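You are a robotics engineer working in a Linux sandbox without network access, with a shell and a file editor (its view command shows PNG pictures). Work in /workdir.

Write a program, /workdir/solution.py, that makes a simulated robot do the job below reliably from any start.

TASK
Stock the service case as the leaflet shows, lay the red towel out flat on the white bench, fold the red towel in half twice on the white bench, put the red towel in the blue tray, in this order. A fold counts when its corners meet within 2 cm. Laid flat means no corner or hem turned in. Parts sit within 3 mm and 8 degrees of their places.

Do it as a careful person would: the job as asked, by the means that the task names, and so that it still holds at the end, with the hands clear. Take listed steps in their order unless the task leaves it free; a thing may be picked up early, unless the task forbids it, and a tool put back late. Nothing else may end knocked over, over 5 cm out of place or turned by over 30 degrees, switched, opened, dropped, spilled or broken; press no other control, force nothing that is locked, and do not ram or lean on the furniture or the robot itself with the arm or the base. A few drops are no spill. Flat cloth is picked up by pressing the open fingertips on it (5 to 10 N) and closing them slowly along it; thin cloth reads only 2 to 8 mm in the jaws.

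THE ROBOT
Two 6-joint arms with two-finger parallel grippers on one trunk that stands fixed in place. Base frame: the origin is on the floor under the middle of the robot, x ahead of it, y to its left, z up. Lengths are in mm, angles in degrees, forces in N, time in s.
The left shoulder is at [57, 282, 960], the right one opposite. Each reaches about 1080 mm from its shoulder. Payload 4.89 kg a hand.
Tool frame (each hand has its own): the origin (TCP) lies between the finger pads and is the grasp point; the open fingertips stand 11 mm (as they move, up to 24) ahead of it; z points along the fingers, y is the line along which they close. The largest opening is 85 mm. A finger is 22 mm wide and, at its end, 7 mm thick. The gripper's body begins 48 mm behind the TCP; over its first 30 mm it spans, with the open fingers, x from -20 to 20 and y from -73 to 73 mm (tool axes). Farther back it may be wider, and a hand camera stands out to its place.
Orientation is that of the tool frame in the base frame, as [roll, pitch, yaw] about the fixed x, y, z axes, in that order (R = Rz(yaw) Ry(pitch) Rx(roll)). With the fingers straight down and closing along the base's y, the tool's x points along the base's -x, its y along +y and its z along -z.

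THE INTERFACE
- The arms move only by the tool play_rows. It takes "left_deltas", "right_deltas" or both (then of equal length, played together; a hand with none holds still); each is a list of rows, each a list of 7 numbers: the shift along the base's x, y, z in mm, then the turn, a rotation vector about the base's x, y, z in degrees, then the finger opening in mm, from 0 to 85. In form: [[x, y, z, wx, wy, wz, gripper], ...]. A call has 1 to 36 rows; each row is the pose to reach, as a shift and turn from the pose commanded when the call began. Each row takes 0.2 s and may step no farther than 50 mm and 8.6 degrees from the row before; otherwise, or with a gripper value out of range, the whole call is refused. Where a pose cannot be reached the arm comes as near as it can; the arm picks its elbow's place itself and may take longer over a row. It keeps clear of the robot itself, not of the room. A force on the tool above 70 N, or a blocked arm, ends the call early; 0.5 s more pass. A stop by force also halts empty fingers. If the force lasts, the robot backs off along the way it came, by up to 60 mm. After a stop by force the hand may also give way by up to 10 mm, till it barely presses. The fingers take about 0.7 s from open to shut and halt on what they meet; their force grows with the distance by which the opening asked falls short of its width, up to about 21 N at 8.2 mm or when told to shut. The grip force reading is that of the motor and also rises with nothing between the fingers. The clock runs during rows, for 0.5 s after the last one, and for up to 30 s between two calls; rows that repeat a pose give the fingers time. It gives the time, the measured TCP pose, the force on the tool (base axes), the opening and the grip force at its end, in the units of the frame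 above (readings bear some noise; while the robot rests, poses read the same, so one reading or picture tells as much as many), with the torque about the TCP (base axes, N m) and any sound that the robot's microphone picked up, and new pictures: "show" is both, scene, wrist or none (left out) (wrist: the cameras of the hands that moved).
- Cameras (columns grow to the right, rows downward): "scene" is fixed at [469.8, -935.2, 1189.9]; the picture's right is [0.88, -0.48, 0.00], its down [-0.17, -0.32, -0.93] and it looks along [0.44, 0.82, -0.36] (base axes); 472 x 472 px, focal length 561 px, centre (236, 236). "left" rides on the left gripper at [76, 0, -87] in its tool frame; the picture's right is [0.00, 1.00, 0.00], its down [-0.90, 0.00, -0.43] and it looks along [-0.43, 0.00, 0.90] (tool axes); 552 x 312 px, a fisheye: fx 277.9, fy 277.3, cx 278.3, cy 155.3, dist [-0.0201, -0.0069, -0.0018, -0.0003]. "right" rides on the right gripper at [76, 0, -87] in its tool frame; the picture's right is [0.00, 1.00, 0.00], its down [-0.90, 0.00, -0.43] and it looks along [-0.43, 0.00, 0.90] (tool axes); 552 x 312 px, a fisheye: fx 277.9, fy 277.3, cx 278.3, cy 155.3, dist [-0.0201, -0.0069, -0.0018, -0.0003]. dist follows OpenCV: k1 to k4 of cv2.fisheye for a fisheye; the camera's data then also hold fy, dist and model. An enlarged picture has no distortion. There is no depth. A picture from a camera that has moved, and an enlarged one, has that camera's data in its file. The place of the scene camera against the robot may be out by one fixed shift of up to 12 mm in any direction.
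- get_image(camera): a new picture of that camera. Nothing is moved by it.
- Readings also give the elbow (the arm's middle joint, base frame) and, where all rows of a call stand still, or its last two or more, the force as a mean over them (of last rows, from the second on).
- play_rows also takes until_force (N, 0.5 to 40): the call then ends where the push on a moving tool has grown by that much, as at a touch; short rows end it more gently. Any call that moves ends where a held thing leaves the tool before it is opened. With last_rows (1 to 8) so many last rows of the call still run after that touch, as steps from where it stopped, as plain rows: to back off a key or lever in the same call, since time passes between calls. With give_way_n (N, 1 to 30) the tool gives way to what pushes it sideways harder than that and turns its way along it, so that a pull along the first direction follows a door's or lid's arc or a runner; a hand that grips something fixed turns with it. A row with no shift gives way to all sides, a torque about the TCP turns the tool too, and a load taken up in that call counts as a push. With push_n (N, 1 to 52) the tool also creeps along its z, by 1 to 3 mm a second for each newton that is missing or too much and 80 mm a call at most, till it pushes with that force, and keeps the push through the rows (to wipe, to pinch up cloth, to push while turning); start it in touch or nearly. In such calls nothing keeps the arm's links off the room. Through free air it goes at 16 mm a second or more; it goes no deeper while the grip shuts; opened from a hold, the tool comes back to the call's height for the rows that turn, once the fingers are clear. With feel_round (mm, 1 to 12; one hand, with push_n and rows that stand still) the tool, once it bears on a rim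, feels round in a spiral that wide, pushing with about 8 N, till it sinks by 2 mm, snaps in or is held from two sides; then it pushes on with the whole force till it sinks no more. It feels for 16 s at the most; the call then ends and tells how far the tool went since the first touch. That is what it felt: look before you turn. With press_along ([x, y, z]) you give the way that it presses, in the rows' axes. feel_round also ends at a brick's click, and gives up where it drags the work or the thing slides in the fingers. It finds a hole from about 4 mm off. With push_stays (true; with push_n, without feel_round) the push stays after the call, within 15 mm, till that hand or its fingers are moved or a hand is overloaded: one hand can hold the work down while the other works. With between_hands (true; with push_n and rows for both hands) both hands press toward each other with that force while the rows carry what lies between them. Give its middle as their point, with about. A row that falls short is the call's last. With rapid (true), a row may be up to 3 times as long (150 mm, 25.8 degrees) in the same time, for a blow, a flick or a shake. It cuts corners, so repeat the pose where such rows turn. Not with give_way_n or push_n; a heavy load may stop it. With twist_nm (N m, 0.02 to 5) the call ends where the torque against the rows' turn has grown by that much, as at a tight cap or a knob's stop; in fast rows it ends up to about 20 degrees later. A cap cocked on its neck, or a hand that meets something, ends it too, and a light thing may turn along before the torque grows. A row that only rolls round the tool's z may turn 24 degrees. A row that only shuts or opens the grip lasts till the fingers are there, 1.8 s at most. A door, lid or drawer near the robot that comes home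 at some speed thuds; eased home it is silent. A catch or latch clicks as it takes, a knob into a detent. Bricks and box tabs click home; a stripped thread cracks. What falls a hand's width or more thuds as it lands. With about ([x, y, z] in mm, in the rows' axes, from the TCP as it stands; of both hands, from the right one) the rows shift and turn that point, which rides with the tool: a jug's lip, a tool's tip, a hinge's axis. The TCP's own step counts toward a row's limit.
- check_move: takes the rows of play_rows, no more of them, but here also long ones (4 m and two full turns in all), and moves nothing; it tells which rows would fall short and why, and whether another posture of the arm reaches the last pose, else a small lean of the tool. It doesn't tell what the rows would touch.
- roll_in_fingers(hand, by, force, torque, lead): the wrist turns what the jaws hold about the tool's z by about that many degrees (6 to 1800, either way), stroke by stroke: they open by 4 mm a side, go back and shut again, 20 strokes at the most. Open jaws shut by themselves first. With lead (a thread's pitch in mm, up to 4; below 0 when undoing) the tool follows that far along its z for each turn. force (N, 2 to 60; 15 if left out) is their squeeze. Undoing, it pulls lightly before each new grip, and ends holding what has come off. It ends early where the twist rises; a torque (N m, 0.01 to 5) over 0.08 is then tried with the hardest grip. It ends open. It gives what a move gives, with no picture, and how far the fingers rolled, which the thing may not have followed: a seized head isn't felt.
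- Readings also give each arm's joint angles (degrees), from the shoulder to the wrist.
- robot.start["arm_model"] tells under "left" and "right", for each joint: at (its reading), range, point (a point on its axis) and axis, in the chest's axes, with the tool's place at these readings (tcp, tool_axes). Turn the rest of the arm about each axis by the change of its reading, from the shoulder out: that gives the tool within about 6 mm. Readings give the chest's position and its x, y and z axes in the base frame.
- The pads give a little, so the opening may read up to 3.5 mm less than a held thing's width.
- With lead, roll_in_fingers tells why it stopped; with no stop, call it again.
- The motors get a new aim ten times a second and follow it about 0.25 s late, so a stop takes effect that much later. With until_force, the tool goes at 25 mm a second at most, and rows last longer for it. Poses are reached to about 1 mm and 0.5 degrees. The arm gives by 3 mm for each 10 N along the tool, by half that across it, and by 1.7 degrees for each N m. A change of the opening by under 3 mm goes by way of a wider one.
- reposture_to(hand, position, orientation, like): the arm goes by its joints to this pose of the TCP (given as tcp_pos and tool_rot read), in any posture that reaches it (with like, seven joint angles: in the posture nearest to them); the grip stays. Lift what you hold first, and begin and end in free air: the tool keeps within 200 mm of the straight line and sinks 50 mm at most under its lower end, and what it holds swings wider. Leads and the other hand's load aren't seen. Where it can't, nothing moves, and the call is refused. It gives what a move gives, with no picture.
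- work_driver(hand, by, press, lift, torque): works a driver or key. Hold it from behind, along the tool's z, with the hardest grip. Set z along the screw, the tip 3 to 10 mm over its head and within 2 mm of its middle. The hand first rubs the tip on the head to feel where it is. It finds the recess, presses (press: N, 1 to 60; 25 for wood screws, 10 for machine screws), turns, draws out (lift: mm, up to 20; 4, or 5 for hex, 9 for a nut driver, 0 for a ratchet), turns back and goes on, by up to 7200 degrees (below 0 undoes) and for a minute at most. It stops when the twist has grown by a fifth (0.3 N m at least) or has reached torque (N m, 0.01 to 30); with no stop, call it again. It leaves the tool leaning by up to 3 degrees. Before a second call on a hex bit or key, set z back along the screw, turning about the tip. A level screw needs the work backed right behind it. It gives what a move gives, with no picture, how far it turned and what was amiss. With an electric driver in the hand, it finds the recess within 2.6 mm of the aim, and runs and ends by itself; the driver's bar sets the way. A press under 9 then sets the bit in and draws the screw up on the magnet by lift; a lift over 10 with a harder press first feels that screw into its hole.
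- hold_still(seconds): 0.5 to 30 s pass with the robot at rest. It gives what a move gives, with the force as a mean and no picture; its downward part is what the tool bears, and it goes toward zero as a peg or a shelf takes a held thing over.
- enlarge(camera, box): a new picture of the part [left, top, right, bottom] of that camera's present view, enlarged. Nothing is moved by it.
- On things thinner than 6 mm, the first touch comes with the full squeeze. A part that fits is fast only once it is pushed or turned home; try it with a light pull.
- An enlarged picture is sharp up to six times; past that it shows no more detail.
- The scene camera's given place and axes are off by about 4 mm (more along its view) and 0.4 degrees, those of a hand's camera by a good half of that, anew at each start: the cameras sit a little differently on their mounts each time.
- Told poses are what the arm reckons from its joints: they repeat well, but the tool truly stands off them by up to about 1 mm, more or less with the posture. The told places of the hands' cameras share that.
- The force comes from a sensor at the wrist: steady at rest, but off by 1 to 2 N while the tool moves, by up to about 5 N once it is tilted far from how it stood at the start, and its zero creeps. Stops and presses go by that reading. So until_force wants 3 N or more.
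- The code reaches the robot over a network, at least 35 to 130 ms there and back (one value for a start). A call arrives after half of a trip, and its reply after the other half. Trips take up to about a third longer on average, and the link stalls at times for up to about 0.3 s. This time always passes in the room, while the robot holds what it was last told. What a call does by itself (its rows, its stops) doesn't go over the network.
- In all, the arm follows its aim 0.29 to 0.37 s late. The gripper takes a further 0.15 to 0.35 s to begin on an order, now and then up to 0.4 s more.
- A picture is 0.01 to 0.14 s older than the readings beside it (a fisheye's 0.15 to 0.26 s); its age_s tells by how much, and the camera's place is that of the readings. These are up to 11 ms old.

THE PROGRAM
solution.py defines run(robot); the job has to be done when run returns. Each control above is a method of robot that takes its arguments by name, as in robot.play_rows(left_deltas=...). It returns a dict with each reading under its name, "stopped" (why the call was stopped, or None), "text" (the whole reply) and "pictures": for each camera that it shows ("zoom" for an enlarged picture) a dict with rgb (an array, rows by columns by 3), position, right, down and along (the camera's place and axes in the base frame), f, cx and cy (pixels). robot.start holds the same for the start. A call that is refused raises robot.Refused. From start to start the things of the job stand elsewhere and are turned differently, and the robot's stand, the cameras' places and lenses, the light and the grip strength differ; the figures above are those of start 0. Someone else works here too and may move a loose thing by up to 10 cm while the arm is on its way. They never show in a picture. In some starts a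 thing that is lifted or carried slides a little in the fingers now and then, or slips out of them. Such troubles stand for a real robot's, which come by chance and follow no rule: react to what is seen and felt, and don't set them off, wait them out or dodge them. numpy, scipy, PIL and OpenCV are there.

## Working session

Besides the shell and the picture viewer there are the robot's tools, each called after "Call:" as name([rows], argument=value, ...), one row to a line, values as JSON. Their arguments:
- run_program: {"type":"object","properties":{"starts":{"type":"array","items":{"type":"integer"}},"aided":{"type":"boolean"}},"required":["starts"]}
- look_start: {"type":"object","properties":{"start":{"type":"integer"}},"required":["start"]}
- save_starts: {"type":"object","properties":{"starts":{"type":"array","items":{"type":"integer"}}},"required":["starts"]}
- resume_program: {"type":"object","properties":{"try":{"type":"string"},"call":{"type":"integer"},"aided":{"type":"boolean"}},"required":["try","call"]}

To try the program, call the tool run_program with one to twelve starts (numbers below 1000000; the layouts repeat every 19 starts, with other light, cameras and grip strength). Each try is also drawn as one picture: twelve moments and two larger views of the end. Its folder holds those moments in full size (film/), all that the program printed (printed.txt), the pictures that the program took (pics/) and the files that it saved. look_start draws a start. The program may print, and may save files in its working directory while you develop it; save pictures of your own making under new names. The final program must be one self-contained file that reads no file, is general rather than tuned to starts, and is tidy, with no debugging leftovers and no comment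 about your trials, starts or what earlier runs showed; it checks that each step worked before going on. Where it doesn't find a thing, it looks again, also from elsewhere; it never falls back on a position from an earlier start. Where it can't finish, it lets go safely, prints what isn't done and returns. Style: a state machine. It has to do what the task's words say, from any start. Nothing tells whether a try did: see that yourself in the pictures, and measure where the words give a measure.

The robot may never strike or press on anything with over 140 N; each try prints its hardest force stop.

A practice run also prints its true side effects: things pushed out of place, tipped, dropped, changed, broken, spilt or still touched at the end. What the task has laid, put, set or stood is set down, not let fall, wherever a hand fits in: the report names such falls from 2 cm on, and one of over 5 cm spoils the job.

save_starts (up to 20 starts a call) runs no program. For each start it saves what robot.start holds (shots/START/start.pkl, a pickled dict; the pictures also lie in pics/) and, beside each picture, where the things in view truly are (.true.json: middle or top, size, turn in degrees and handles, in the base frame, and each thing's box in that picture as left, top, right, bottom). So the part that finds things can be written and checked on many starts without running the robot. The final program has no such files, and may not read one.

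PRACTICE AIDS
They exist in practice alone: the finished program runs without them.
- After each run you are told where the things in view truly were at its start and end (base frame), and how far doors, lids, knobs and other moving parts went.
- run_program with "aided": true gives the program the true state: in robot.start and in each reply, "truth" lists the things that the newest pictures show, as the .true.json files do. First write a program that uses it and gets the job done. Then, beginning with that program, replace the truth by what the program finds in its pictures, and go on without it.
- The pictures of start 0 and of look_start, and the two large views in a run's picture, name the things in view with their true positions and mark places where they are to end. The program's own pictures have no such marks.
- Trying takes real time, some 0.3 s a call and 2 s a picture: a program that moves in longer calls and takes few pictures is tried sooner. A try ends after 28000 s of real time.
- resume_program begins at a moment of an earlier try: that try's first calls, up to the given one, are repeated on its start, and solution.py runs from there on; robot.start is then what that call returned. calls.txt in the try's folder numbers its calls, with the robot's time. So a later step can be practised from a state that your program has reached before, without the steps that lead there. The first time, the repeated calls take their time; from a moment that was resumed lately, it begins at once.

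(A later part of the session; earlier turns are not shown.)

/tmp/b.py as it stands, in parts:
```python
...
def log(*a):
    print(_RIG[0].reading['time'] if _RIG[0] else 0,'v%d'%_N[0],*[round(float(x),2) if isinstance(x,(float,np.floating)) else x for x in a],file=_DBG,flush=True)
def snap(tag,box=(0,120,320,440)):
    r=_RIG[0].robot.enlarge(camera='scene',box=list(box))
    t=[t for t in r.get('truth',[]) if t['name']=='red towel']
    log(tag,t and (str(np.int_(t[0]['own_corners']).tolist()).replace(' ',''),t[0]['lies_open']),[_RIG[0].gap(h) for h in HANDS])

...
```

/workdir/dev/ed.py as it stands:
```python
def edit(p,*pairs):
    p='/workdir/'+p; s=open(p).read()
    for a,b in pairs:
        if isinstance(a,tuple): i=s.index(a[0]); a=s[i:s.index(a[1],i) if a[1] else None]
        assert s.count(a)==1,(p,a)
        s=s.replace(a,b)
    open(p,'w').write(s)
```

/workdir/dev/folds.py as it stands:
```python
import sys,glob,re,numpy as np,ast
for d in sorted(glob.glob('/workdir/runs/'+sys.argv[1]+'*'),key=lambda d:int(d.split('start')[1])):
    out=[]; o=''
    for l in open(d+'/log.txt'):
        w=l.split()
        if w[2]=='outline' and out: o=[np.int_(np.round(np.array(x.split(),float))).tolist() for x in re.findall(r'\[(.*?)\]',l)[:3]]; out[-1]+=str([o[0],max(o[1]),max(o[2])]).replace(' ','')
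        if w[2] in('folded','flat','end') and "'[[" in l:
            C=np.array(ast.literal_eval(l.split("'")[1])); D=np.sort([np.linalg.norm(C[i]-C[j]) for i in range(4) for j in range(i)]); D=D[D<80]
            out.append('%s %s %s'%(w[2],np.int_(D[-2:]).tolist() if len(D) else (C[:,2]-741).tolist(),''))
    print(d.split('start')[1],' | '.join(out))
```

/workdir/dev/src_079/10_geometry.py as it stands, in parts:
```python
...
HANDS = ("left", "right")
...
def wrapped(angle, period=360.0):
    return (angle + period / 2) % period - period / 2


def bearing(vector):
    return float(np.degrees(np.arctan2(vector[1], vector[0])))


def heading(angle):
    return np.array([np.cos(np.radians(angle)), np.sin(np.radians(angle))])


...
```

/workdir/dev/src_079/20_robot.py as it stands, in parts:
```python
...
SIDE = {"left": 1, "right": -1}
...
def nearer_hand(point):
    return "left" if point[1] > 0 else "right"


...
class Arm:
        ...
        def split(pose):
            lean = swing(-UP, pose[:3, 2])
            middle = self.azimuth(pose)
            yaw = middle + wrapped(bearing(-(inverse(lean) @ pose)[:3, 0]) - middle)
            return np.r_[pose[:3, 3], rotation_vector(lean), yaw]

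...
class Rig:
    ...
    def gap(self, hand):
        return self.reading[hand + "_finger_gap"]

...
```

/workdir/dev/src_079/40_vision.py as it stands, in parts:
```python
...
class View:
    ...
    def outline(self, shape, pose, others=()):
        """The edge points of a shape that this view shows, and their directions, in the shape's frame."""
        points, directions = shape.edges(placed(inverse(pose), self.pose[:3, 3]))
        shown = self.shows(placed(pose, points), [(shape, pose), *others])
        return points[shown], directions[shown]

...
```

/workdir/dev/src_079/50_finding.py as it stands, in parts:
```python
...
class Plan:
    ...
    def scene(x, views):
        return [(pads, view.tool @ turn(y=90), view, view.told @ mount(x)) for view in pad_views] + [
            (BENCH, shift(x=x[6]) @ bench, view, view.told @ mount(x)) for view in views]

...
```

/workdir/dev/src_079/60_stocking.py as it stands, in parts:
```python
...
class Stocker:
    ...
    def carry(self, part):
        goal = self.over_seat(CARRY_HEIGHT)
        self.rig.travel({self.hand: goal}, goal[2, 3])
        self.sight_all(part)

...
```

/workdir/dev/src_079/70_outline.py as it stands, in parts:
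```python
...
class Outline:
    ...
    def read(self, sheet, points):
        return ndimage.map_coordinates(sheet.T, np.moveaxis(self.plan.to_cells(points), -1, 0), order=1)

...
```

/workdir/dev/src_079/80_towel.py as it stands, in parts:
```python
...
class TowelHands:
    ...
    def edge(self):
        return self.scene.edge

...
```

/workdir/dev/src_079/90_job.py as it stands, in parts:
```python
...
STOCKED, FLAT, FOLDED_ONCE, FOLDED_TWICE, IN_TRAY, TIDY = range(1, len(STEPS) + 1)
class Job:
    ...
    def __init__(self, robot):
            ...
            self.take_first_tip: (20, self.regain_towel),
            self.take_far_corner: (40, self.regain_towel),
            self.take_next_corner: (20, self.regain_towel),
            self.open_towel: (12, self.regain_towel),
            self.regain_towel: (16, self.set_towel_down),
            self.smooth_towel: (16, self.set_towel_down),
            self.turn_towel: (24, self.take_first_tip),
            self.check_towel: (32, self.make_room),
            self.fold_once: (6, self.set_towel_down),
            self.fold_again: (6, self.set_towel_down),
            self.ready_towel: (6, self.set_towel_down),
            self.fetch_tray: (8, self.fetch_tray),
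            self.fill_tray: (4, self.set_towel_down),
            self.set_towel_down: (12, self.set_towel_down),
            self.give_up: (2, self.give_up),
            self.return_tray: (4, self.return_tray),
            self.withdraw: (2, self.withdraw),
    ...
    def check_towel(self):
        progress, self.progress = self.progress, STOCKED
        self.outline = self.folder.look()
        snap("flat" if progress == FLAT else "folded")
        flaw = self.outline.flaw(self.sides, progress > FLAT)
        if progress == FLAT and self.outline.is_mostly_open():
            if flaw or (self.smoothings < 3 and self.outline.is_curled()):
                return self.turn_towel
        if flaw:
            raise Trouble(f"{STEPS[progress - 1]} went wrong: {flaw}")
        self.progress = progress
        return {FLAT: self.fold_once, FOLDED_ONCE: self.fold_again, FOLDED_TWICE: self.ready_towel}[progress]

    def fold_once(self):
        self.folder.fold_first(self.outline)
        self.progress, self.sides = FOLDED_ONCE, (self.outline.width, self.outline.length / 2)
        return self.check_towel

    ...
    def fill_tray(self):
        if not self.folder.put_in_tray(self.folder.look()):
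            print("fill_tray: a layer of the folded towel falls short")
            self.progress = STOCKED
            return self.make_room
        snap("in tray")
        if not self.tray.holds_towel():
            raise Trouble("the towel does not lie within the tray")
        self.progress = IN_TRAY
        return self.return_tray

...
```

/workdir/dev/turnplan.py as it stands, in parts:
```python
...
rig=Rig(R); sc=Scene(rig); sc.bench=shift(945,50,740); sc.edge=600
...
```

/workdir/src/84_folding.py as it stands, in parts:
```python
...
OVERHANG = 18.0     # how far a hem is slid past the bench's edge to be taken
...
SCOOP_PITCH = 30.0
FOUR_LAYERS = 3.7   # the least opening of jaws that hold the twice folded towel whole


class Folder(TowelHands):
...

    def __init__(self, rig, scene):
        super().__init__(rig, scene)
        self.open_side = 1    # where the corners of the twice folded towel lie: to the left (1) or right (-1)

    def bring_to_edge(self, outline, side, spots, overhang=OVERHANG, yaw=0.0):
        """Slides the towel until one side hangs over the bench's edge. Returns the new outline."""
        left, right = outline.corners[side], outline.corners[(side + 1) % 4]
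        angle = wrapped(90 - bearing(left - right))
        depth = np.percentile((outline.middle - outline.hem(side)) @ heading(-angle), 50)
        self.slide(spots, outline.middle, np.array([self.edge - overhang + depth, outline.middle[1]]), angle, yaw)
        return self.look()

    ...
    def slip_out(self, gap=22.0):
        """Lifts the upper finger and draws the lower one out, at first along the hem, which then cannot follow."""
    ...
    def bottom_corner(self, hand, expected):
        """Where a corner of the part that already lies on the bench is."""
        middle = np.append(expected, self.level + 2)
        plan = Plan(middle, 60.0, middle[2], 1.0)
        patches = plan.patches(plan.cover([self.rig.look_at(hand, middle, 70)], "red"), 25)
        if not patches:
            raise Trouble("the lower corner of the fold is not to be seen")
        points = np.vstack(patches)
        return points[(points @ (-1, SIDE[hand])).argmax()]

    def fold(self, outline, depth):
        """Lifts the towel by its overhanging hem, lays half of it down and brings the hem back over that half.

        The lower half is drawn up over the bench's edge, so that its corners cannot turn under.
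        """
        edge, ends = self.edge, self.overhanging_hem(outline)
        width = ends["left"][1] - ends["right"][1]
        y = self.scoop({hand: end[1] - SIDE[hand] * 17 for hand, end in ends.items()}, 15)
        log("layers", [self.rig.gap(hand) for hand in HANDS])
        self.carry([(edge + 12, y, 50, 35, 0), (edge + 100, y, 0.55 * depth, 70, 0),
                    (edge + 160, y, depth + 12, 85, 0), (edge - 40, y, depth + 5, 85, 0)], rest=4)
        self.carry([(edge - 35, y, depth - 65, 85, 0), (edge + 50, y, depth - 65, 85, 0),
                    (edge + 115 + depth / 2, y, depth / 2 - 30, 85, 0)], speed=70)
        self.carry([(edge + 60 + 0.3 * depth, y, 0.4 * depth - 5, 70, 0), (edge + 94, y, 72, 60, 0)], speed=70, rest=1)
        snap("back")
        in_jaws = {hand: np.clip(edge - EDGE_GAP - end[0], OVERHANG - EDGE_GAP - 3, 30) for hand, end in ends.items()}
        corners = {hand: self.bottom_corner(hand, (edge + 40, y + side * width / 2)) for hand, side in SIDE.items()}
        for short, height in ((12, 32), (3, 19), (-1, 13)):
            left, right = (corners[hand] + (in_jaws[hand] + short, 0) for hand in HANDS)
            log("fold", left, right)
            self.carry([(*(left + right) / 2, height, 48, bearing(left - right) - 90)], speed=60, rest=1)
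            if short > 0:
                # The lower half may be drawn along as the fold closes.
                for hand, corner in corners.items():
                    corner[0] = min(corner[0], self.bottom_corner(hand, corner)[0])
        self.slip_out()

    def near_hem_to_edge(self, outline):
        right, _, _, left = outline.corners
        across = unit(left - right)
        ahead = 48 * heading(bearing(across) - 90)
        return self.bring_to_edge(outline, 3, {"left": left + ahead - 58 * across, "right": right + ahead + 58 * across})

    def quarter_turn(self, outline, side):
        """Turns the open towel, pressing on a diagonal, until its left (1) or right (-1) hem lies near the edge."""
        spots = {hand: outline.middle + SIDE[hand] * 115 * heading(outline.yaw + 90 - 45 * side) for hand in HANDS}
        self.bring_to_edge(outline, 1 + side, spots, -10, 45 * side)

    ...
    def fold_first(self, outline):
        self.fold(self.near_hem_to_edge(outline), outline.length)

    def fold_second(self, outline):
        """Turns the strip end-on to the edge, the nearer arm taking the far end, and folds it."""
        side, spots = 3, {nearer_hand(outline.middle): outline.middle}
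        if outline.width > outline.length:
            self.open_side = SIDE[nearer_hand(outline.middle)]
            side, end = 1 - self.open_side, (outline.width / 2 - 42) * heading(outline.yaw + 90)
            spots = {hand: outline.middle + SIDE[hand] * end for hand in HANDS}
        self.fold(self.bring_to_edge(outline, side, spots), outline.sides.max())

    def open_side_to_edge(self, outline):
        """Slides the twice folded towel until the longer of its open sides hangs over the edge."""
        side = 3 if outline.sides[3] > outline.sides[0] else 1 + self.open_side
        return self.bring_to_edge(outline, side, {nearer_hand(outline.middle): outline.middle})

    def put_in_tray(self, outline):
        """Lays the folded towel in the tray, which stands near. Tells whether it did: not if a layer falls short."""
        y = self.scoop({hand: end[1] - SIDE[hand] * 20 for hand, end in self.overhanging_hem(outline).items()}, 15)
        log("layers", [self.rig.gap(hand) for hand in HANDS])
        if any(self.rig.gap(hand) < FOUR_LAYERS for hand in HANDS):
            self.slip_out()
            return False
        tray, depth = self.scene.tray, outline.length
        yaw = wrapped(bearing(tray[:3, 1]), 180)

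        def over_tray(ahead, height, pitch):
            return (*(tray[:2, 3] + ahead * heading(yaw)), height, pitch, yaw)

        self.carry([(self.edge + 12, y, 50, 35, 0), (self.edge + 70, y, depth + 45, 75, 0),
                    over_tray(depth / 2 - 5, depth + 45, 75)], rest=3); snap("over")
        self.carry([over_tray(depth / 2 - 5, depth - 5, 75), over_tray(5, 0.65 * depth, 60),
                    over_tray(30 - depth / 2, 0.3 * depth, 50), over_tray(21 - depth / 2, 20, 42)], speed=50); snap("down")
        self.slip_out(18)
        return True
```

```bash
cd /workdir && python3 dev/folds.py 075; python3 dev/folds.py 071; cat dev/bias.py; python3 dev/bias.py 075; cat dev/hook.py
```

```text
76 flat [3, 2, 2, 2] [[352,287,354,292],4,3] | folded [5, 5] [[172,294,178,294],2,1] | folded [7, 8] [[146,172,147,176],4,0] | end [7, 9] 
77 flat [0, 2, 0, 2] [[348,284,351,291],6,2] | folded [9, 11] [[175,295,169,290],7,0] | folded [11, 15] [[146,172,148,173],8,1] | end [11, 17] 
80 flat [3, 0, 0, 0] [[349,284,356,293],4,5] | folded [4, 6] [[170,295,175,294],2,1] | folded [7, 7] [[146,173,147,175],5,1] | end [6, 9] 
84 flat [0, 1, 0, 0] [[289,348,289,350],4,1] | folded [26, 28] [[152,355,142,343],7,2] | flat [4, 3, 0, 2] [[351,288,352,288],2,2] | folded [3, 9] [[172,294,172,289],1,1] | folded [6, 6] [[148,170,146,175],4,0] | end [9, 10] 
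85 flat [0, 2, 0, 11] [[350,287,350,292],5,1] | folded [6, 7] [[170,294,171,290],6,0] | folded [8, 8] [[146,169,146,176],5,0] | end [9, 10] 
86 flat [2, 4, 3, 0] [[348,272,353,291],17,3] | flat [2, 3, 2, 0] [[287,350,292,348],5,2] | folded [2, 4] [[139,354,142,352],6,1] | folded [4, 5] [[178,138,176,142],4,0] | end [7, 7] 
87 flat [3, 1, 1, 2] [[353,288,350,293],6,2] | folded [4, 5] [[171,293,177,292],1,2] | folded [7, 8] [[147,171,150,174],4,0] | end [5, 7] 
88 flat [3, 0, 0, 3] [[354,290,351,289],2,2] | folded [2, 3] [[174,295,173,289],3,1] | folded [7, 9] [[144,172,147,174],4,0] | end [10, 10] 
89 flat [2, 0, 0, 1] [[354,286,349,292],4,1] | folded [2, 5] [[171,294,171,292],3,1] | folded [9, 10] [[142,175,144,175],3,1] | end [15, 18] 
91 flat [0, 2, 0, 2] [[287,348,291,352],5,1] | folded [5, 9] [[145,354,143,346],4,3] | folded [7, 9] [[177,140,174,145],4,0] | end [6, 8] 
73 flat [0, 3, 0, 0] [[356,282,349,291],4,6] | folded [8, 10] [[166,293,172,287],5,0] | folded [16, 17] [[137,158,158,170],10,0] | end [19, 20] 
74 flat [2, 2, 0, 3] [[356,290,353,292],4,3] | folded [2, 4] [[172,295,174,291],2,1] | folded [9, 10] [[145,171,151,175],4,0] | end [6, 9] 
75 flat [0, 6, 11, 3] [[353,290,354,288],4,7] | flat [3, 12, 2, 0] [[284,337,287,346],11,3]
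78 flat [0, 7, 0, 1] [[291,349,294,351],4,1] | folded [2, 4] [[143,355,141,350],3,1] | folded [7, 9] [[179,138,180,142],4,0] | end [11, 12] 
79 flat [5, 2, 4, 2] [[352,291,356,294],1,4] | folded [4, 8] [[172,292,175,292],2,1] | folded [11, 11] [[148,170,152,173],4,0] | end [7, 7] 
81 flat [0, 5, 6, 0] [[292,349,293,353],3,2] | folded [2, 6] [[143,356,145,353],2,1] | folded [16, 18] [[176,138,182,142],6,0] | end [12, 16] 
82 flat [1, 1, 0, 3] [[353,288,354,292],3,4] | folded [1, 4] [[173,296,175,293],2,2] | folded [11, 12] [[147,170,153,174],5,0] | end [7, 7] 
83 flat [1, 8, 0, 13] [[293,347,289,349],5,1] | folded [12, 12] [[138,356,142,348],4,0] | folded [32, 34] [[173,132,183,140],9,0] | end [32, 33] 
90 flat [0, 1, 0, 2] [[351,288,352,293],4,0] | folded [2, 4] [[171,296,171,294],1,1] | folded [11, 13] [[146,171,150,175],3,1] | end [7, 9] 
94 flat [1, 2, 0, 2] [[292,346,292,350],4,1] | folded [2, 4] [[144,355,141,352],2,2] | folded [11, 12] [[176,140,177,146],5,0] | end [15, 17] 
import sys,glob,ast,numpy as np
for d in sorted(glob.glob('/workdir/runs/'+sys.argv[1]+'*/log.txt')):
    out=[]
    for l in open(d):
        w=l.split()
        if w[2] in('folded','in') and "'[[" in l:
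            a=np.array(ast.literal_eval(l.split("'")[1]))
            if np.ptp(a[:,1])>100:
                a=a[np.argsort(a[:,1])]; out.append(str([(p[p[:,2].argsort(kind='stable')][1]-p[p[:,2].argsort(kind='stable')][0]).tolist() for p in (a[:2],a[2:])]))
            else: out.append(str((a-a[a[:,2].argmin()])[np.argsort(a[:,2])][1:].tolist()))
    print(d.split('start')[1][:-8],' | '.join(o.replace(' ','') for o in out))
76 [[0,-3,5],[-4,0,4]] | [[-1,-3,3],[-3,-2,6],[-3,-2,8]] | [[-1,-4,4],[2,-3,4],[5,-2,8]]
77 [[-7,0,6],[2,11,4]] | [[6,0,2],[6,2,4],[10,8,9]] | [[8,0,2],[9,1,4],[14,6,10]]
80 [[-1,-2,6],[-2,4,2]] | [[2,-1,2],[-4,-2,3],[-3,-2,7]] | [[2,-2,2],[0,-3,4],[4,-3,8]]
84 [[23,-4,12],[17,4,23]] | [[1,-2,2],[-2,0,9]] | [[-3,-5,3],[0,1,4],[-1,0,6]] | [[3,1,5],[-3,-5,6],[5,1,9]]
85 [[1,-2,7],[0,4,5]] | [[-1,-4,1],[1,4,1],[-3,0,7]] | [[-1,-4,1],[4,3,1],[4,0,6]]
86 [[1,-2,1],[-1,-2,4]] | [[-4,-3,1],[-4,-1,2],[-3,0,3]] | [[4,-4,1],[4,-5,2],[5,-3,4]]
87 [[0,0,5],[-2,3,3]] | [[1,-1,2],[-5,-1,3],[-4,-1,7]] | [[1,-2,2],[0,-1,3],[3,-1,7]]
88 [[3,1,1],[0,0,2]] | [[-4,-6,3],[-2,-2,5],[-1,-5,8]] | [[-4,-6,5],[1,-2,6],[6,-4,8]]
89 [[0,0,2],[0,5,2]] | [[4,1,2],[2,1,9],[5,2,9]] | [[3,0,3],[13,1,9],[16,3,9]]
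91 [[7,-6,2],[-2,-2,5]] | [[-4,-5,3],[0,0,4],[-4,-4,8]] | [[-1,0,8],[4,-3,9],[2,-1,11]]

# ---- development only: log every view
import pickle as _pk, json as _js
_LOG=open('views.jsonl','w'); _TAG=['']; _N=[0]
_look=Rig.look
def _logged(self,hand,box):
    v=_look(self,hand,box)
    import sys as _s
    f=_s._getframe(1); names=[]
    while f and len(names)<4:
        if not f.f_code.co_name.startswith(('<','look_at')): names.append(f.f_code.co_name)
        f=f.f_back
    v.n=_N[0]
    _LOG.write(_js.dumps(dict(n=_N[0],tag=_TAG[0],by=names,hand=hand,t=self.reading['time'],tool=v.tool.tolist(),gap=v.gap,mount=self.mount[hand].tolist(),err=self.mount_error[hand].tolist(),bal=list(self.balance[hand])))+'\n'); _LOG.flush(); _N[0]+=1
    return v
Rig.look=_logged

_play=Rig.play
def _checked(self,tracks,**o):
    r=_play(self,tracks,**o)
    if not o and (r or any(length((self.pose(h)-t[-1][0])[:3,3])>8 for h,t in tracks.items())):
        print('SHORT',self.reading['time'],[l for l in self.reading['text'].split('\n') if len(l.split(':')[0])>20 and 'joints allow' not in l],r)
    return r
Rig.play=_checked

_RIG=[None]; _DBG=open('log.txt','w')
np.set_printoptions(precision=1,suppress=True,linewidth=200,legacy='1.25')
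_init0=Rig.__init__
def _init1(self,robot): _init0(self,robot); _RIG[0]=self
Rig.__init__=_init1
def log(*a):
    print(_RIG[0].reading['time'] if _RIG[0] else 0,'v%d'%_N[0],*[round(float(x),2) if isinstance(x,(float,np.floating)) else x for x in a],file=_DBG,flush=True)
def snap(tag,box=(0,120,320,440)):
    r=_RIG[0].robot.enlarge(camera='scene',box=list(box))
    t=[t for t in r.get('truth',[]) if t['name']=='red towel']
    log(tag,t and (str(np.int_(t[0]['own_corners']).tolist()).replace(' ',''),t[0]['lies_open']),[_RIG[0].gap(h) for h in HANDS])

_T={}
class _Spy:
    def __init__(s,r): s._r=r; s.note(r.start)
    def note(s,rep):
        if isinstance(rep,dict):
            for t in rep.get('truth') or []: _T[t['name']]=t
        return rep
    def __getattr__(s,n):
        f=getattr(s._r,n)
        return f if n in('start','Refused') else (lambda **k: s.note(f(**k)))
_init2=Rig.__init__
def _init3(self,robot): _init2(self,robot); self.robot=_Spy(robot)
Rig.__init__=_init3
def true_error(part,pose):
    t=_T.get(part.name)
    if not t: return ''
    return 'E%s tilt %.1f/%.1f yaw %.0f'%(placed(pose,(0,0,part.shape.height/2))-t['centre'],angle_between(pose[:3,2],UP),t.get('tilt',0),wrapped(bearing(pose[:3,0])-t['yaw'],180)*(part.period>0))
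def report(): pass
def true_hold(part,tool):
    t=_T.get(part.name)
    return 'H%s'%placed(inverse(tool),t['centre']) if t else ''
def true_aim(part,pose,case,facing):
    t,c=_T.get(part.name),_T.get('service case')
    if not t or not c: return ''
    yaw=bearing(case[:3,0]); yaw+=wrapped(c['yaw']-yaw,90)
    seat=placed(shift(*c['centre'])@turn(z=yaw),part.seat)-placed(case,part.seat)
    mid=t['centre']-placed(pose,(0,0,part.shape.height/2))
    return '%.2f %.2f %.2f %.2f'%(*placed(inverse(facing),seat)[:2],*placed(inverse(facing),mid)[:2])
_C=[0]; _STATES={}
_sg=_Spy.__getattr__
def _counted(s,n):
    if n not in('start','Refused'): _C[0]+=1
    return _sg(s,n)
_Spy.__getattr__=_counted
_note=_Spy.note
def _moved(s,rep):
    if isinstance(rep,dict) and _RIG[0] and min(_RIG[0].grip.values())>0:
        for t in rep.get('truth') or []:
            o=_T.get(t['name'])
            if o and 'centre' in t and 'centre' in o and abs(t['centre'][2]-o['centre'][2])<3 and length(np.subtract(t['centre'],o['centre']))>20 and 'towel' not in t['name']: log('MOVED',t['name'],o['centre'],t['centre'])
    return _note(s,rep)
_Spy.note=_moved
def note_state(job,state):
    log('STATE',state.__name__,'call',_C[0]); sc=job.scene
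    _STATES[_C[0]]=_pk.dumps(dict(state=state.__name__,scene={k:getattr(sc,k) for k in 'bench case tray edge towel lane'.split()},parts=[(p.pose,p.seated) for p in (*sc.parts,sc.stand)],
        rig={k:getattr(job.rig,k) for k in 'mount mount_error balance grip'.split()},start={k:v for k,v in job.rig.robot.start.items() if k!='pictures'} if not _START else _START,
        lens={h:{k:(v if k!='rgb' else v.shape) for k,v in job.rig.lens[h].items()} for h in HANDS},home=job.tray.home,progress=job.progress,sides=job.sides,holds=dict(sc.towel_holds),sp={k:getattr(job.spreader,k) for k in ('span','drop','twists')},open_side=getattr(job.folder,'open_side',1),outline=job.outline and {k:v for k,v in job.outline.__dict__.items() if k not in('plan','shade','depth')}))
    _pk.dump(_STATES,open('states.pkl','wb'))
_START={}
def resume_job(robot,run,call,state=None):
    import glob
    S=_pk.loads(_pk.load(open(glob.glob('/workdir/runs/'+run+'*/states.pkl')[0],'rb'))[call]); now=dict(robot.start); _START.update(S['start']); _C[0]=call
    robot.start.update(S['start']); robot.start['pictures']={h:dict(l,rgb=np.full(l['rgb'],128,np.uint8)) for h,l in S['lens'].items()}
    job=Job(robot); job.rig.__dict__.update(S['rig']); job.rig.reading=now; sc=job.scene; sc.__dict__.update(S['scene']); job.tray.home=S['home']
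    for a in job.rig.arm.values(): a.bench=sc.bench
    for p,(a,b) in zip((*sc.parts,sc.stand),S['parts']): p.pose,p.seated=a,b
    job.folder.open_side=S['open_side']; job.progress,job.sides=S['progress'],S['sides']; sc.towel_holds.update(S['holds']); job.spreader.__dict__.update(S['sp'])
    if S['outline']: job.outline=Outline.__new__(Outline); job.outline.__dict__.update(S['outline'])
    return job,getattr(job,state or S['state'])
```

```bash
cd /workdir && for d in runs/075_* runs/074_*; do echo $d; grep -E "STATE (turn_towel|smooth_towel|fold_once)|near hem| outline | look " $d/log.txt | cut -c1-190 | awk '/turn_towel/{f=1} f' | head -12; done
```

```text
runs/075_start76
runs/075_start77
runs/075_start80
runs/075_start84
runs/075_start85
runs/075_start86
656.8 v161 STATE turn_towel call 401
684.6 v165 look ('[[896,-150,743],[908,204,745],[612,210,744],[619,-131,741]]', 1.0) [7.1, 8.7]
684.6 v165 near hem 101.76 348.33 [14.2  1.9  0.8  0.9] 0.0
684.6 v165 STATE smooth_towel call 414
737.3 v169 outline 102.15 [286.7 350.3 291.7 348.3] [5.  1.2 0.1 1.1] [0.  1.  1.8 0. ] 2.17 [-7.8 -0.7] [ 614.  -142.   900.6 -149.   912.1  201.1  620.4  206.2]
737.3 v169 STATE fold_once call 435
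800.8 v179 outline 50.93 [139.2 353.6 142.2 352.3] [5.6 2.2 2.  0.5] [0.  0.  1.1 0.4] 3.76 [-5.2  2.7] [ 646.3 -148.1  785.4 -147.3  778.1  206.3  635.9  204.1]
877.4 v189 outline 26.22 [178.  138.4 176.4 141.7] [3.6 4.  4.1 1.7] [0.  0.  0.  0.1] 1.8 [ 0.4 -2.2] [633.2 -27.6 811.  -36.1 817.  102.2 641.  113.9]
runs/075_start87
runs/075_start88
runs/075_start89
runs/075_start91
runs/074_start75
885.9 v0 STATE turn_towel call 515
913.3 v4 look ('[[897,43,741],[903,393,746],[613,401,750],[605,55,744]]', 0.99) [8.9, 7.7]
913.3 v4 near hem 101.76 344.37 [2.4 6.4 3.7 3.3] 0.0
913.3 v4 STATE smooth_towel call 528
965.6 v8 outline 102.75 [291.2 350.4 289.  348.5] [1.7 3.9 1.2 1.7] [0.  1.5 1.1 0. ] 2.5 [-6.9 -0.6] [611.3  52.1 902.5  47.7 903.6 398.  614.6 400.6]
965.6 v8 STATE fold_once call 549
1027.5 v18 outline 51.15 [140.3 354.7 140.  351.7] [3.  0.9 0.5 0.5] [0.  0.  0.7 0. ] 0.06 [-5.5  2.9] [638.7  48.7 779.   46.  781.7 400.7 641.8 400.4]
1103.0 v28 outline 25.76 [171.2 142.7 174.  144.9] [1.  2.3 1.1 2.9] [0.  0.2 0.  0. ] 1.77 [-4.8  3.5] [635.2 149.9 806.4 149.2 810.4 291.9 636.5 294.8]
```

```bash
cd /workdir && ls runs/079_start155 && sed -n 436,480p runs/079_start155/calls.txt | cut -c1-220; cat runs/081_start155/log.txt | cut -c1-200 | tail -30
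```

```text
calls.txt
film
film.png
pics
printed.txt
solution.py
436 747.8 s play_rows
437 747.8 s enlarge
438 747.9 s enlarge
439 753.3 s play_rows
440 755.7 s play_rows
441 758.6 s play_rows
442 765.6 s play_rows
443 771.5 s play_rows
444 773.2 s play_rows
445 775.2 s play_rows
446 780.9 s play_rows
447 786.3 s play_rows
448 786.3 s enlarge
449 788.3 s play_rows
450 788.3 s enlarge
451 792.1 s play_rows
452 794.3 s play_rows
453 796.0 s play_rows
454 801.2 s play_rows
455 803.3 s play_rows
456 804.7 s play_rows
457 807.2 s play_rows
458 807.3 s enlarge
459 809.9 s play_rows
460 813.6 s play_rows
778.5 v36 mount left [ 1.5 -0.6 -1.1] [-1.   0.6 -1.6] 600.22
778.5 v36 mount right [-1.9 -0.4  7.2] [-1.5 -0.  -1.1] 600.35
778.5 v36 case 0.61 (array([ 913.1, -365.3]), -88.35373285250922)
778.5 v36 tray 0.68 (array([858.8,  31. ]), -89)
778.5 v36 before ('[[591,123,742],[590,125,739],[583,126,745],[582,121,740]]', 0.26) [84.7, 85.0]
799.6 v38 layers [5.2, 4.9]
806.5 v38 over ('[[924,118,937],[923,119,938],[924,120,946],[922,116,948]]', 0.06) [4.5, 4.5]
812.3 v38 down ('[[799,118,767],[798,120,767],[793,121,775],[792,116,775]]', 0.24) [4.5, 4.5]
816.1 v38 in tray ('[[783,116,753],[775,118,745],[784,119,762],[780,114,752]]', 0.26) [18.5, 18.5]
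827.4 v39 tray 0.61 (array([857.2,  30.4]), -89)
827.4 v39 in tray [-93.8 -81.8] [89.8 69.9] 26124.0
```

```bash
cd /workdir && cat > dev/stages.py <<'E'
import sys,glob,ast,numpy as np
for d in sorted(glob.glob('/workdir/runs/'+sys.argv[1]+'*/log.txt')):
    out=[]; order=None
    for l in open(d):
        w=l.split()
        if w[2] in('ready','before','over','down','in','patted') and "'[[" in l:
            a=np.array(ast.literal_eval(l.split("'")[1]))
            out.append((w[2],a,l.split(')')[-1].strip()))
    if not out: continue
    order=np.argsort([o for o in out if o[0]=='in'][-1][1][:,2]) if any(o[0]=='in' for o in out) else np.arange(4)
    print(d.split('start')[1][:-8],' | '.join('%s x%s z%s%s'%(n[:2],(a[order,0]-a[order[0],0])[1:].tolist(),(a[order,2]-a[order[0],2])[1:].tolist(),g if n=='over' else '') for n,a,g in out).replace(', ',','))
E
python3 dev/stages.py 075; python3 dev/stages.py 081
```

```text
76 re x[-3,-5,-6] z[4,5,10] | ov x[0,1,1] z[2,4,5][4.0,4.0] | do x[-1,-2,-2] z[2,4,5] | in x[-1,2,5] z[4,4,8]
77 re x[4,4,9] z[7,11,17] | ov x[2,3,5] z[-4,-3,-7][4.3,4.0] | do x[4,4,8] z[-2,0,-3] | in x[8,9,14] z[2,4,10]
80 re x[2,-4,-3] z[3,6,10] | ov x[2,1,2] z[-2,5,4][4.0,4.0] | do x[2,-3,-1] z[-1,5,5] | in x[2,0,4] z[2,4,8]
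84 re x[-4,-6,-6] z[8,6,14] | ov x[2,0,2] z[2,3,4][4.0,4.0] | do x[0,-2,-1] z[3,3,5] | in x[3,-3,5] z[5,6,9]
85 re x[-2,0,-5] z[3,2,9] | ov x[0,1,1] z[3,3,5][4.3,3.9] | do x[-1,-1,-2] z[2,4,5] | in x[-1,4,4] z[1,1,6]
86 re x[3,1,0] z[4,5,7] | ov x[1,1,2] z[-1,0,2][5.3,4.4] | do x[2,2,0] z[-1,1,4] | in x[4,4,5] z[1,2,4]
87 re x[1,-5,-4] z[3,3,7] | ov x[1,0,1] z[0,7,6][4.1,4.1] | do x[1,-4,-3] z[0,6,6] | in x[1,0,3] z[2,3,7]
88 re x[-7,-5,-6] z[5,8,13] | ov x[-1,1,1] z[6,5,4][4.0,4.0] | do x[-3,-1,-1] z[4,3,5] | in x[-4,1,6] z[5,6,8]
89 re x[3,0,3] z[8,13,14] | ov x[2,2,3] z[-2,2,-1][4.0,4.0] | do x[3,0,3] z[-2,2,1] | in x[3,13,16] z[3,9,9]
91 re x[-1,5,3] z[10,10,14] | ov x[1,1,3] z[2,-4,-1][4.8,4.5] | do x[0,4,3] z[3,-2,2] | in x[-1,4,2] z[8,9,11]
155 be x[-8,1,-7] z[1,3,6] | ov x[-1,1,1] z[10,-1,8][4.5,4.5] | do x[-6,1,-5] z[8,0,8] | in x[5,8,9] z[7,8,17]
```

```bash
cd /workdir && cat > /tmp/e.py <<'E'
exec(open('dev/ed.py').read())
edit('src/84_folding.py',
('''FOUR_LAYERS = 3.7   # the least opening of jaws that hold the twice folded towel whole
''','''FOUR_LAYERS = 3.7   # the least opening of jaws that hold the twice folded towel whole
ALLOWANCE = 5.0     # the upper layers draw back by about this much as the folded towel is laid in the tray
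'''),
('''    def __init__(self, rig, scene):
        super().__init__(rig, scene)
        self.open_side = 1    # where the corners of the twice folded towel lie: to the left (1) or right (-1)

''',''),
('''    def fold(self, outline, depth):''','''    def fold(self, outline, depth, overshoot):'''),
('''(3, 19), (-1, 13)):''','''(3, 19), (-overshoot, 13)):'''),
('''self.fold(self.near_hem_to_edge(outline), outline.length)''','''self.fold(self.near_hem_to_edge(outline), outline.length, 1.0)'''),
('''            self.open_side = SIDE[nearer_hand(outline.middle)]
            side, end = 1 - self.open_side, (outline.width / 2 - 42) * heading(outline.yaw + 90)
''','''            side, end = 1 - SIDE[nearer_hand(outline.middle)], (outline.width / 2 - 42) * heading(outline.yaw + 90)
'''),
('''outline.sides.max())

    def open_side_to_edge(self, outline):
        """Slides the twice folded towel until the longer of its open sides hangs over the edge."""
        side = 3 if outline.sides[3] > outline.sides[0] else 1 + self.open_side
        return self.bring_to_edge(outline, side, {nearer_hand(outline.middle): outline.middle})
''','''outline.sides.max(), ALLOWANCE)

    def open_side_to_edge(self, outline):
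        return self.bring_to_edge(outline, 3, {nearer_hand(outline.middle): outline.middle}, OVERHANG + ALLOWANCE)
'''),
('''        """Lays the folded towel in the tray, which stands near. Tells whether it did: not if a layer falls short."""
''','''        """Lays the folded towel in the nearby tray, or back in its place if a layer hangs loose. Tells which."""
        tray, depth = self.scene.tray, outline.length
'''),
('''        if any(self.rig.gap(hand) < FOUR_LAYERS for hand in HANDS):
            self.slip_out()
            return False
        tray, depth = self.scene.tray, outline.length
        yaw = wrapped(bearing(tray[:3, 1]), 180)

        def over_tray(ahead, height, pitch):
            return (*(tray[:2, 3] + ahead * heading(yaw)), height, pitch, yaw)

        self.carry([(self.edge + 12, y, 50, 35, 0), (self.edge + 70, y, depth + 45, 75, 0),
                    over_tray(depth / 2 - 5, depth + 45, 75)], rest=3); snap("over")
        self.carry([over_tray(depth / 2 - 5, depth - 5, 75), over_tray(5, 0.65 * depth, 60),
                    over_tray(30 - depth / 2, 0.3 * depth, 50), over_tray(21 - depth / 2, 20, 42)], speed=50); snap("down")
        self.slip_out(18)
        return True
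''','''        self.carry([(self.edge + 12, y, 50, 35, 0), (self.edge + 70, y, depth + 45, 75, 0)], rest=3)
        whole = all(self.rig.gap(hand) > FOUR_LAYERS for hand in HANDS)
        middle, yaw = (tray[:2, 3], wrapped(bearing(tray[:3, 1]), 180)) if whole else (outline.middle, 0)

        def station(ahead, height, pitch):
            return (*(middle + ahead * heading(yaw)), height, pitch, yaw)

        self.carry([station(depth / 2 - 5, depth + 45, 75)], rest=3); snap("over")
        self.carry([station(depth / 2 - 5, depth - 10, 75), station(8, 0.62 * depth, 60),
                    station(35 - depth / 2, 0.3 * depth, 50), station(26 - depth / 2, 20, 42)], speed=50); snap("down")
        self.slip_out(18)
        return whole
'''))
edit('src/90_job.py',
('''            self.fold_once: (6,''','''            self.turn_lengthwise: (12, self.set_towel_down),
            self.fold_once: (6,'''),
('''        self.progress = progress
        return {''','''        self.progress = progress
        if progress == FLAT and self.outline.width > self.outline.length:
            return self.turn_lengthwise
        return {'''),
('''    def fold_once(self):''','''    def turn_lengthwise(self):
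        """The first fold is to halve the long sides, so that the second leaves an open side wide enough for two hands."""
        self.folder.quarter_turn(self.outline, 1)
        return self.check_towel

    def fold_once(self):'''),
('''a layer of the folded towel falls short''','''a layer of the folded towel was not in the fingers'''))
E
python3 /tmp/e.py && cat dev/turnplan.py | head -40; cat dev/towel_only.py; cat dev/tail.py; dev/res.sh 075_start84 402 check_towel; grep STATE runs/075_start84/log.txt | sed -n '20,60p' | tr '\n' ';' | cut -c1-1500
```

```text
import sys; sys.path.insert(0,'dev')
from lib import *
S=pickle.load(open('shots/18/start.pkl','rb'))
class R: start=S
rig=Rig(R); sc=Scene(rig); sc.bench=shift(945,50,740); sc.edge=600
for a in rig.arm.values(): a.bench=sc.bench
F=Folder(rig,sc)
def sep(p):
    l,r=(np.vstack([rig.arm[h].knuckles(p[h]),placed(p[h],HAND_SPINE)]) for h in HANDS); return length(l[:,None]-r).min()
for lane in (30,224,245):
  for L,W in((352,292),(292,352)):
    for side in(1,-1):
      for name,a0,dy,rad,leanback in(('old',0,-90*side,W/2-42,1),('diag-along',-45*side,0,110,0),('diag-across',-45*side,90*side,110,0),('diag-across2',-45*side,-90*side,110,0)):
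        out=[]
        for share in np.linspace(0,1,5):
            mid=np.array([612+L/2+share*(W-L)/2,lane]); a=a0+share*90*side
            P={}
            for h in HANDS:
                pt=mid+SIDE[h]*rad*heading(90+a); f=a+dy
                lean=np.clip(mid[0]-pt[0],0,90)/4*leanback
                P[h]=F.pressing_pose(h,pt,f,85,5,turn(*(-lean*heading(f+90))))
            out.append('--' if any(p is None for p in P.values()) else '%d/%d:%d'%(*[angle_between(P[h][:3,2],-UP) for h in HANDS],sep(P)))
        print(lane,L,side,name,*out)
def _make(job):
    sc=job.scene; ymax=max(p.pose[1,3] for p in sc.parts if p.pose is not None); _mr=Job.make_room
    class L(Scene):
        lane=property(lambda s:s.__dict__['lane'],lambda s,v:s.__dict__.__setitem__('lane',max(v,ymax+235)))
    sc.__class__=L
    return job.make_room
def run(robot):
    job=Job(robot); job.survey(); state=_make(job)
    for n,v in LIMITS.items(): job.rules[getattr(job,n)]=(v,job.rules[getattr(job,n)][1])
    job.rig.park=(lambda p:lambda h:None if h in job.scene.towel_holds else p(h))(job.rig.park)
    try: job.run(state)
    except Trouble as t: print(t)

_run=run
def run(robot):
    try: _run(robot)
    except Exception as e:
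        import traceback
        print('CRASH',repr(e)[:200],[(f.name,f.lineno) for f in traceback.extract_tb(e.__traceback__)][-5:])
328.5 v112 STATE take_part call 247;341.0 v115 STATE seat_part call 257;358.2 v121 STATE take_part call 271;358.2 v121 STATE make_room call 271;365.4 v122 STATE spread_towel call 274;370.6 v124 STATE take_first_tip call 278;390.1 v126 STATE take_far_corner call 288;458.9 v128 STATE take_far_corner call 321;511.8 v129 STATE take_next_corner call 351;553.7 v130 STATE open_towel call 372;569.5 v130 STATE spread_towel call 377;574.1 v132 STATE smooth_towel call 381;621.6 v134 STATE check_towel call 398;626.6 v136 STATE fold_once call 402;681.2 v144 STATE check_towel call 433;686.3 v146 STATE make_room call 438;693.6 v147 STATE spread_towel call 441;698.1 v149 STATE take_first_tip call 445;713.2 v151 STATE take_far_corner call 454;757.7 v152 STATE take_next_corner call 477;773.3 v153 STATE take_far_corner call 483;820.6 v154 STATE take_far_corner call 508;870.6 v155 STATE take_far_corner call 534;906.0 v156 STATE regain_towel call 551;906.0 v156 STATE take_far_corner call 551;952.0 v157 STATE take_next_corner call 574;968.2 v158 STATE take_far_corner call 580;1015.5 v159 STATE take_next_corner call 604;1055.0 v160 STATE open_towel call 623;1069.9 v160 STATE spread_towel call 628;1073.6 v162 STATE smooth_towel call 632;1121.9 v164 STATE check_towel call 651;1127.0 v166 STATE fold_once call 655;1182.5 v174 STATE check_towel call 686;1187.6 v176 STATE fold_again call 690;1251.2 v184 STATE check_towel call 722;1256.3 v186 STATE ready_towel call 726;1276.1 v188 STATE fetch_tray call 73
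```

Call:
resume_program(try="075_start84", call=402, aided=true)

```text
start 84: the program ran to its end; ended at 1640 s after 480 calls; force stops 0; side effects: none; picture: runs/082_start84/film.png
truly, at the start (base frame, mm): service case middle [956.0, -264.0, 756.0], turned 83.0 degrees; belt carton middle [857.0, -3.0, 775.0], turned -86.0 degrees; rod oil bottle middle [663.0, -467.0, 778.0], turned -65.0 degrees; swab tube middle [788.0, -216.0, 781.0], turned -106.0 degrees; spare feed motor middle [798.0, -31.0, 769.0], turned -167.0 degrees; grease pot middle [724.0, -243.0, 758.0], turned 128.0 degrees; fuse carton middle [978.0, -431.0, 760.0], turned 169.0 degrees; flanged idler middle [709.0, -399.0, 749.0], turned 109.0 degrees; idler spring middle [616.0, -469.0, 761.0], turned -134.0 degrees; small tape roll middle [664.0, -83.0, 749.0], turned -78.0 degrees; red towel middle [717.0, 402.0, 759.0], its own corners [[696.0, 431.0, 741.0], [645.0, 311.0, 741.0], [715.0, 321.0, 767.0], [818.0, 500.0, 741.0]], 28% lying open; white bench top [945.0, 50.0, 740.0], turned -90.0 degrees; blue tray top [994.0, 432.0, 744.0], turned -95.0 degrees; spring stand middle [655.0, -375.0, 749.0], turned 0.0 degrees
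truly, at the end (base frame, mm): service case middle [956.0, -264.0, 756.0], turned 83.0 degrees; belt carton middle [902.0, -321.0, 780.0], turned -97.0 degrees; rod oil bottle middle [909.0, -258.0, 783.0], turned 4.0 degrees; swab tube middle [917.0, -195.0, 786.0], turned -101.0 degrees; spare feed motor middle [949.0, -327.0, 774.0], turned 174.0 degrees; grease pot middle [956.0, -264.0, 763.0], turned 82.0 degrees; fuse carton middle [964.0, -200.0, 765.0], turned -96.0 degrees; flanged idler middle [995.0, -333.0, 766.0], turned 105.0 degrees; idler spring middle [1003.0, -270.0, 766.0], turned -114.0 degrees; small tape roll middle [1011.0, -206.0, 766.0], turned -95.0 degrees; red towel middle [985.0, 432.0, 748.0], its own corners [[927.0, 526.0, 752.0], [923.0, 524.0, 749.0], [921.0, 523.0, 747.0], [926.0, 520.0, 745.0]], 26% lying open; white bench top [945.0, 50.0, 740.0], turned -90.0 degrees; blue tray top [994.0, 431.0, 744.0], turned -95.0 degrees; spring stand middle [655.0, -375.0, 749.0], turned 0.0 degrees
fill_tray: a layer of the folded towel was not in the fingers
The job is done.
```

```bash
cd /workdir && grep -vE " pull | free | twist | hang | pinched | stretched |overlaps|tray grasp| tray 0" runs/082_start84/log.txt | cut -c1-170 | awk '/STATE fill_tray/{c++} {print} c==1&&/make_room/{exit}'; python3 dev/stages.py 082; python3 dev/bias.py 082
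```

```text
626.9 v0 STATE check_towel call 402
628.4 v2 flat ('[[912,-123,741],[912,229,742],[617,230,741],[617,-125,741]]', 1.0) [7.6, 7.6]
628.4 v2 outline 103.45 [288.1 347.2 290.  351.3] [2.9 4.6 3.6 1.1] [0.2 0.  0.3 0. ] 1.99 [-8.  -0.8] [ 619.7 -123.3  907.7 -120.2  908.9  227.   618.9  228. ]
628.4 v2 STATE turn_lengthwise call 406
652.2 v4 STATE check_towel call 415
653.9 v6 flat ('[[961,196,741],[609,201,742],[606,-94,741],[963,-95,741]]', 0.99) [6.8, 7.6]
653.9 v6 outline 102.39 [350.2 282.8 349.1 291.4] [0.7 6.1 2.8 2.9] [0.  1.7 0.  0.2] 0.75 [-0.4 -9.9] [608.5 -91.7 958.6 -90.6 960.1 192.3 611.1 199.6]
653.9 v6 STATE fold_once call 419
679.6 v8 layers [2.0, 2.0]
700.8 v8 back ('[[633,202,741],[685,200,826],[685,-95,826],[628,-91,741]]', 0.52) [1.6, 2.0]
700.8 v10 fold [664.8 202.6] [657.1 -90.7]
702.9 v12 fold [654.8 202.6] [648.1 -90.7]
704.3 v14 fold [650.8 202.6] [642.1 -90.7]
709.0 v14 STATE check_towel call 446
714.1 v16 folded ('[[633,203,741],[631,202,743],[623,-92,743],[623,-91,741]]', 0.51) [7.6, 7.6]
714.1 v16 outline 51.77 [172.4 294.2 174.5 292.8] [1.  2.3 2.5 2.8] [0.4 1.3 0.  0. ] 1.74 [-1.7  2.1] [625.2 -91.5 797.5 -96.3 807.3 197.7 632.9 201.2]
714.1 v16 STATE fold_again call 450
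749.7 v18 layers [2.8, 2.8]
768.9 v18 back ('[[651,143,743],[651,143,741],[685,140,828],[684,138,828]]', 0.24) [2.4, 2.4]
768.9 v20 fold [681.8 141.9] [678.4 -31.4]
770.8 v22 fold [671.8 141.9] [669.4 -31.4]
772.1 v24 fold [663.8 141.9] [661.4 -31.4]
776.8 v24 STATE check_towel call 478
781.9 v26 folded ('[[655,144,743],[658,144,741],[642,142,743],[640,142,741]]', 0.26) [7.2, 7.2]
781.9 v26 outline 27.28 [150.2 172.1 150.5 173.1] [0.2 3.8 3.3 5.9] [0. 0. 0. 0.] 0.72 [ 3.3 -1.9] [640.1 -32.2 790.3 -32.9 792.4 139.2 641.9 140.9]
781.9 v26 STATE ready_towel call 482
801.7 v28 ready ('[[592,142,742],[594,142,740],[579,140,740],[578,140,737]]', 0.26) [7.6, 7.2]
801.7 v28 STATE fetch_tray call 492
829.8 v30 STATE fill_tray call 503
844.7 v32 layers [4.0, 3.6]
850.6 v32 over ('[[720,141,941],[720,141,938],[717,139,955],[715,139,957]]', 0.07) [4.0, 3.6]
856.5 v32 down ('[[599,141,765],[601,141,762],[588,139,776],[586,139,776]]', 0.24) [4.0, 3.6]
860.1 v32 STATE make_room call 516
84 re x[1,16,14] z[3,3,5] | ov x[2,5,5] z[-2,-19,-16][4.0,3.6] | do x[2,15,13] z[0,-14,-11] | re x[-8,-14,-12] z[8,11,18] | ov x[-3,-3,-2] z[10,15,14][4.0,4.0] | do x[-7,-11,-9] z[7,12,11] | in x[-5,-4,1] z[2,4,7]
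84 [[0,-1,2],[-2,-1,2]] | [[-18,-2,0],[-3,0,2],[-16,-2,2]] | [[-1,1,5],[4,-6,17]] | [[0,3,2],[-5,3,4],[-3,5,8]] | [[-5,2,2],[-4,4,4],[1,7,7]]
```

```bash
cd /workdir && python3 dev/vs.py 082 18,20,22,19,21,23,24,25 380 4; cat dev/vs.py
```

```text
exec(open('dev/lib.py').read())
N=[int(a) for a in sys.argv[2].split(',')]; size=int(sys.argv[3]) if len(sys.argv)>3 else 330
V=loadrun(glob.glob('runs/'+sys.argv[1]+'*')[0],lambda m:m['n'] in N)
ims=[]
for v in V:
    im=np.ascontiguousarray(np.uint8(np.clip(v.rgb,0,255))[::-1,::-1])
    if len(sys.argv)>5:
        a,b,c,d=[float(x) for x in sys.argv[5].split(',')]; H,W=im.shape[:2]; im=np.ascontiguousarray(im[int(b*H):int(d*H),int(a*W):int(c*W)])
    s=size/max(im.shape[:2]); im=cv2.resize(im,None,fx=s,fy=s,interpolation=cv2.INTER_AREA); cv2.putText(im,'%d %s'%(v.n,v.hand),(3,14),0,.5,(255,255,0)); ims.append(im)
mont(ims,'v/m.png',int(sys.argv[4]) if len(sys.argv)>4 else 4)
```

View /workdir/v/m.png

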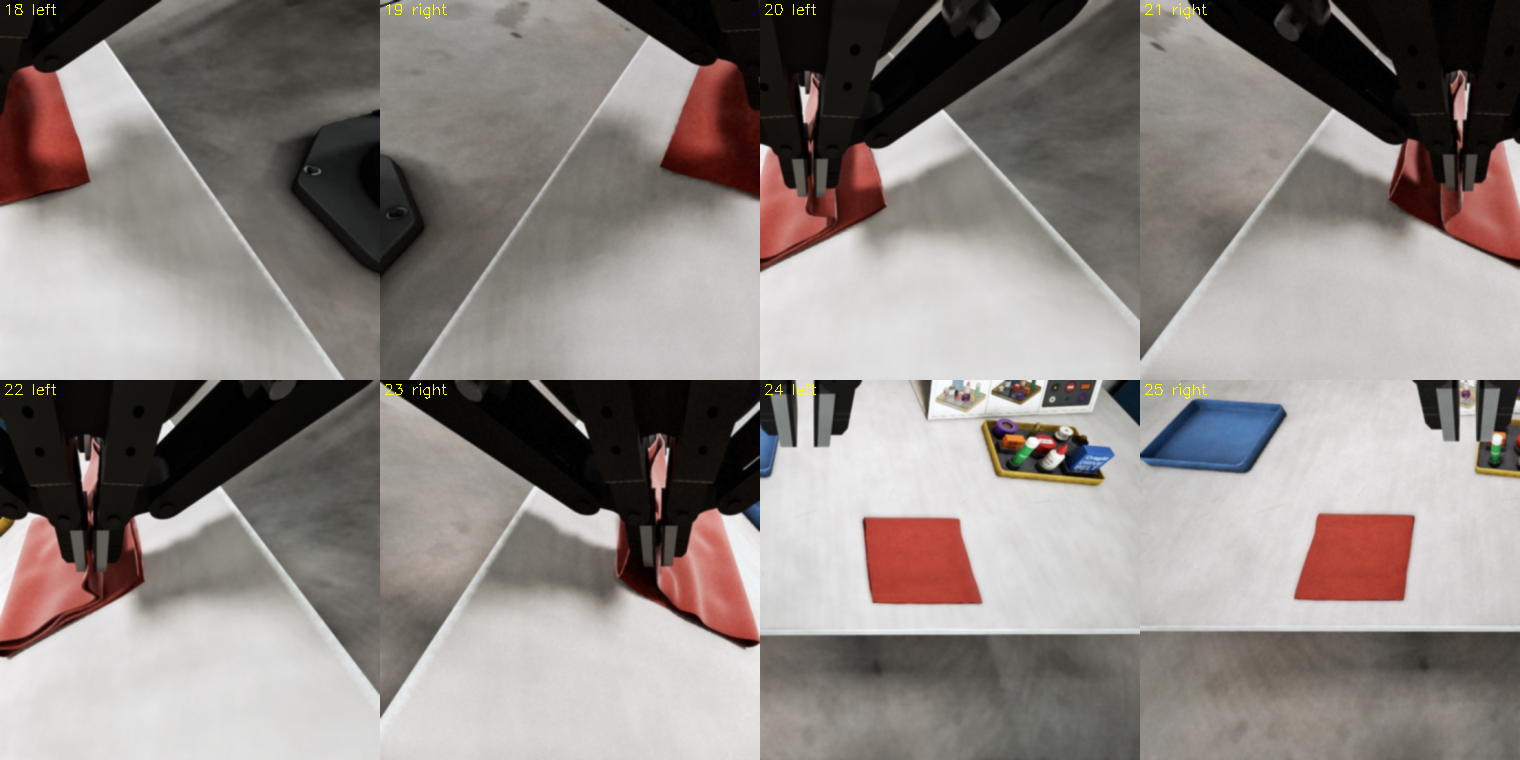

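```bash
cd /workdir && cat > /tmp/e.py <<'E'
exec(open('dev/ed.py').read())
edit('src/84_folding.py',
('''ALLOWANCE = 5.0     # the upper layers draw back by about this much as the folded towel is laid in the tray''',
'''ALLOWANCE = 3.0     # for the upper layers, which draw back a little as the folded towel is laid in the tray'''),
('''                    corner[0] = min(corner[0], self.bottom_corner(hand, corner)[0])
        self.slip_out()''','''                    corner[0] = min(corner[0], self.bottom_corner(hand, corner)[0])
            snap("station")
        self.slip_out()'''),
('''        points = np.vstack(patches)
''','''        points = np.vstack(patches)
        log("corner", hand, points[(points @ (-1, SIDE[hand])).argmax()])
'''),
('''station(depth / 2 - 5, depth - 10, 75), station(8, 0.62 * depth, 60),
                    station(35 - depth / 2, 0.3 * depth, 50), station(26 - depth / 2, 20, 42)]''',
'''station(depth / 2 - 5, depth - 8, 75), station(5, 0.65 * depth, 60),
                    station(33 - depth / 2, 0.3 * depth, 50), station(24 - depth / 2, 20, 42)]'''))
E
python3 /tmp/e.py && dev/mk.sh
```

```text
(no output)
```

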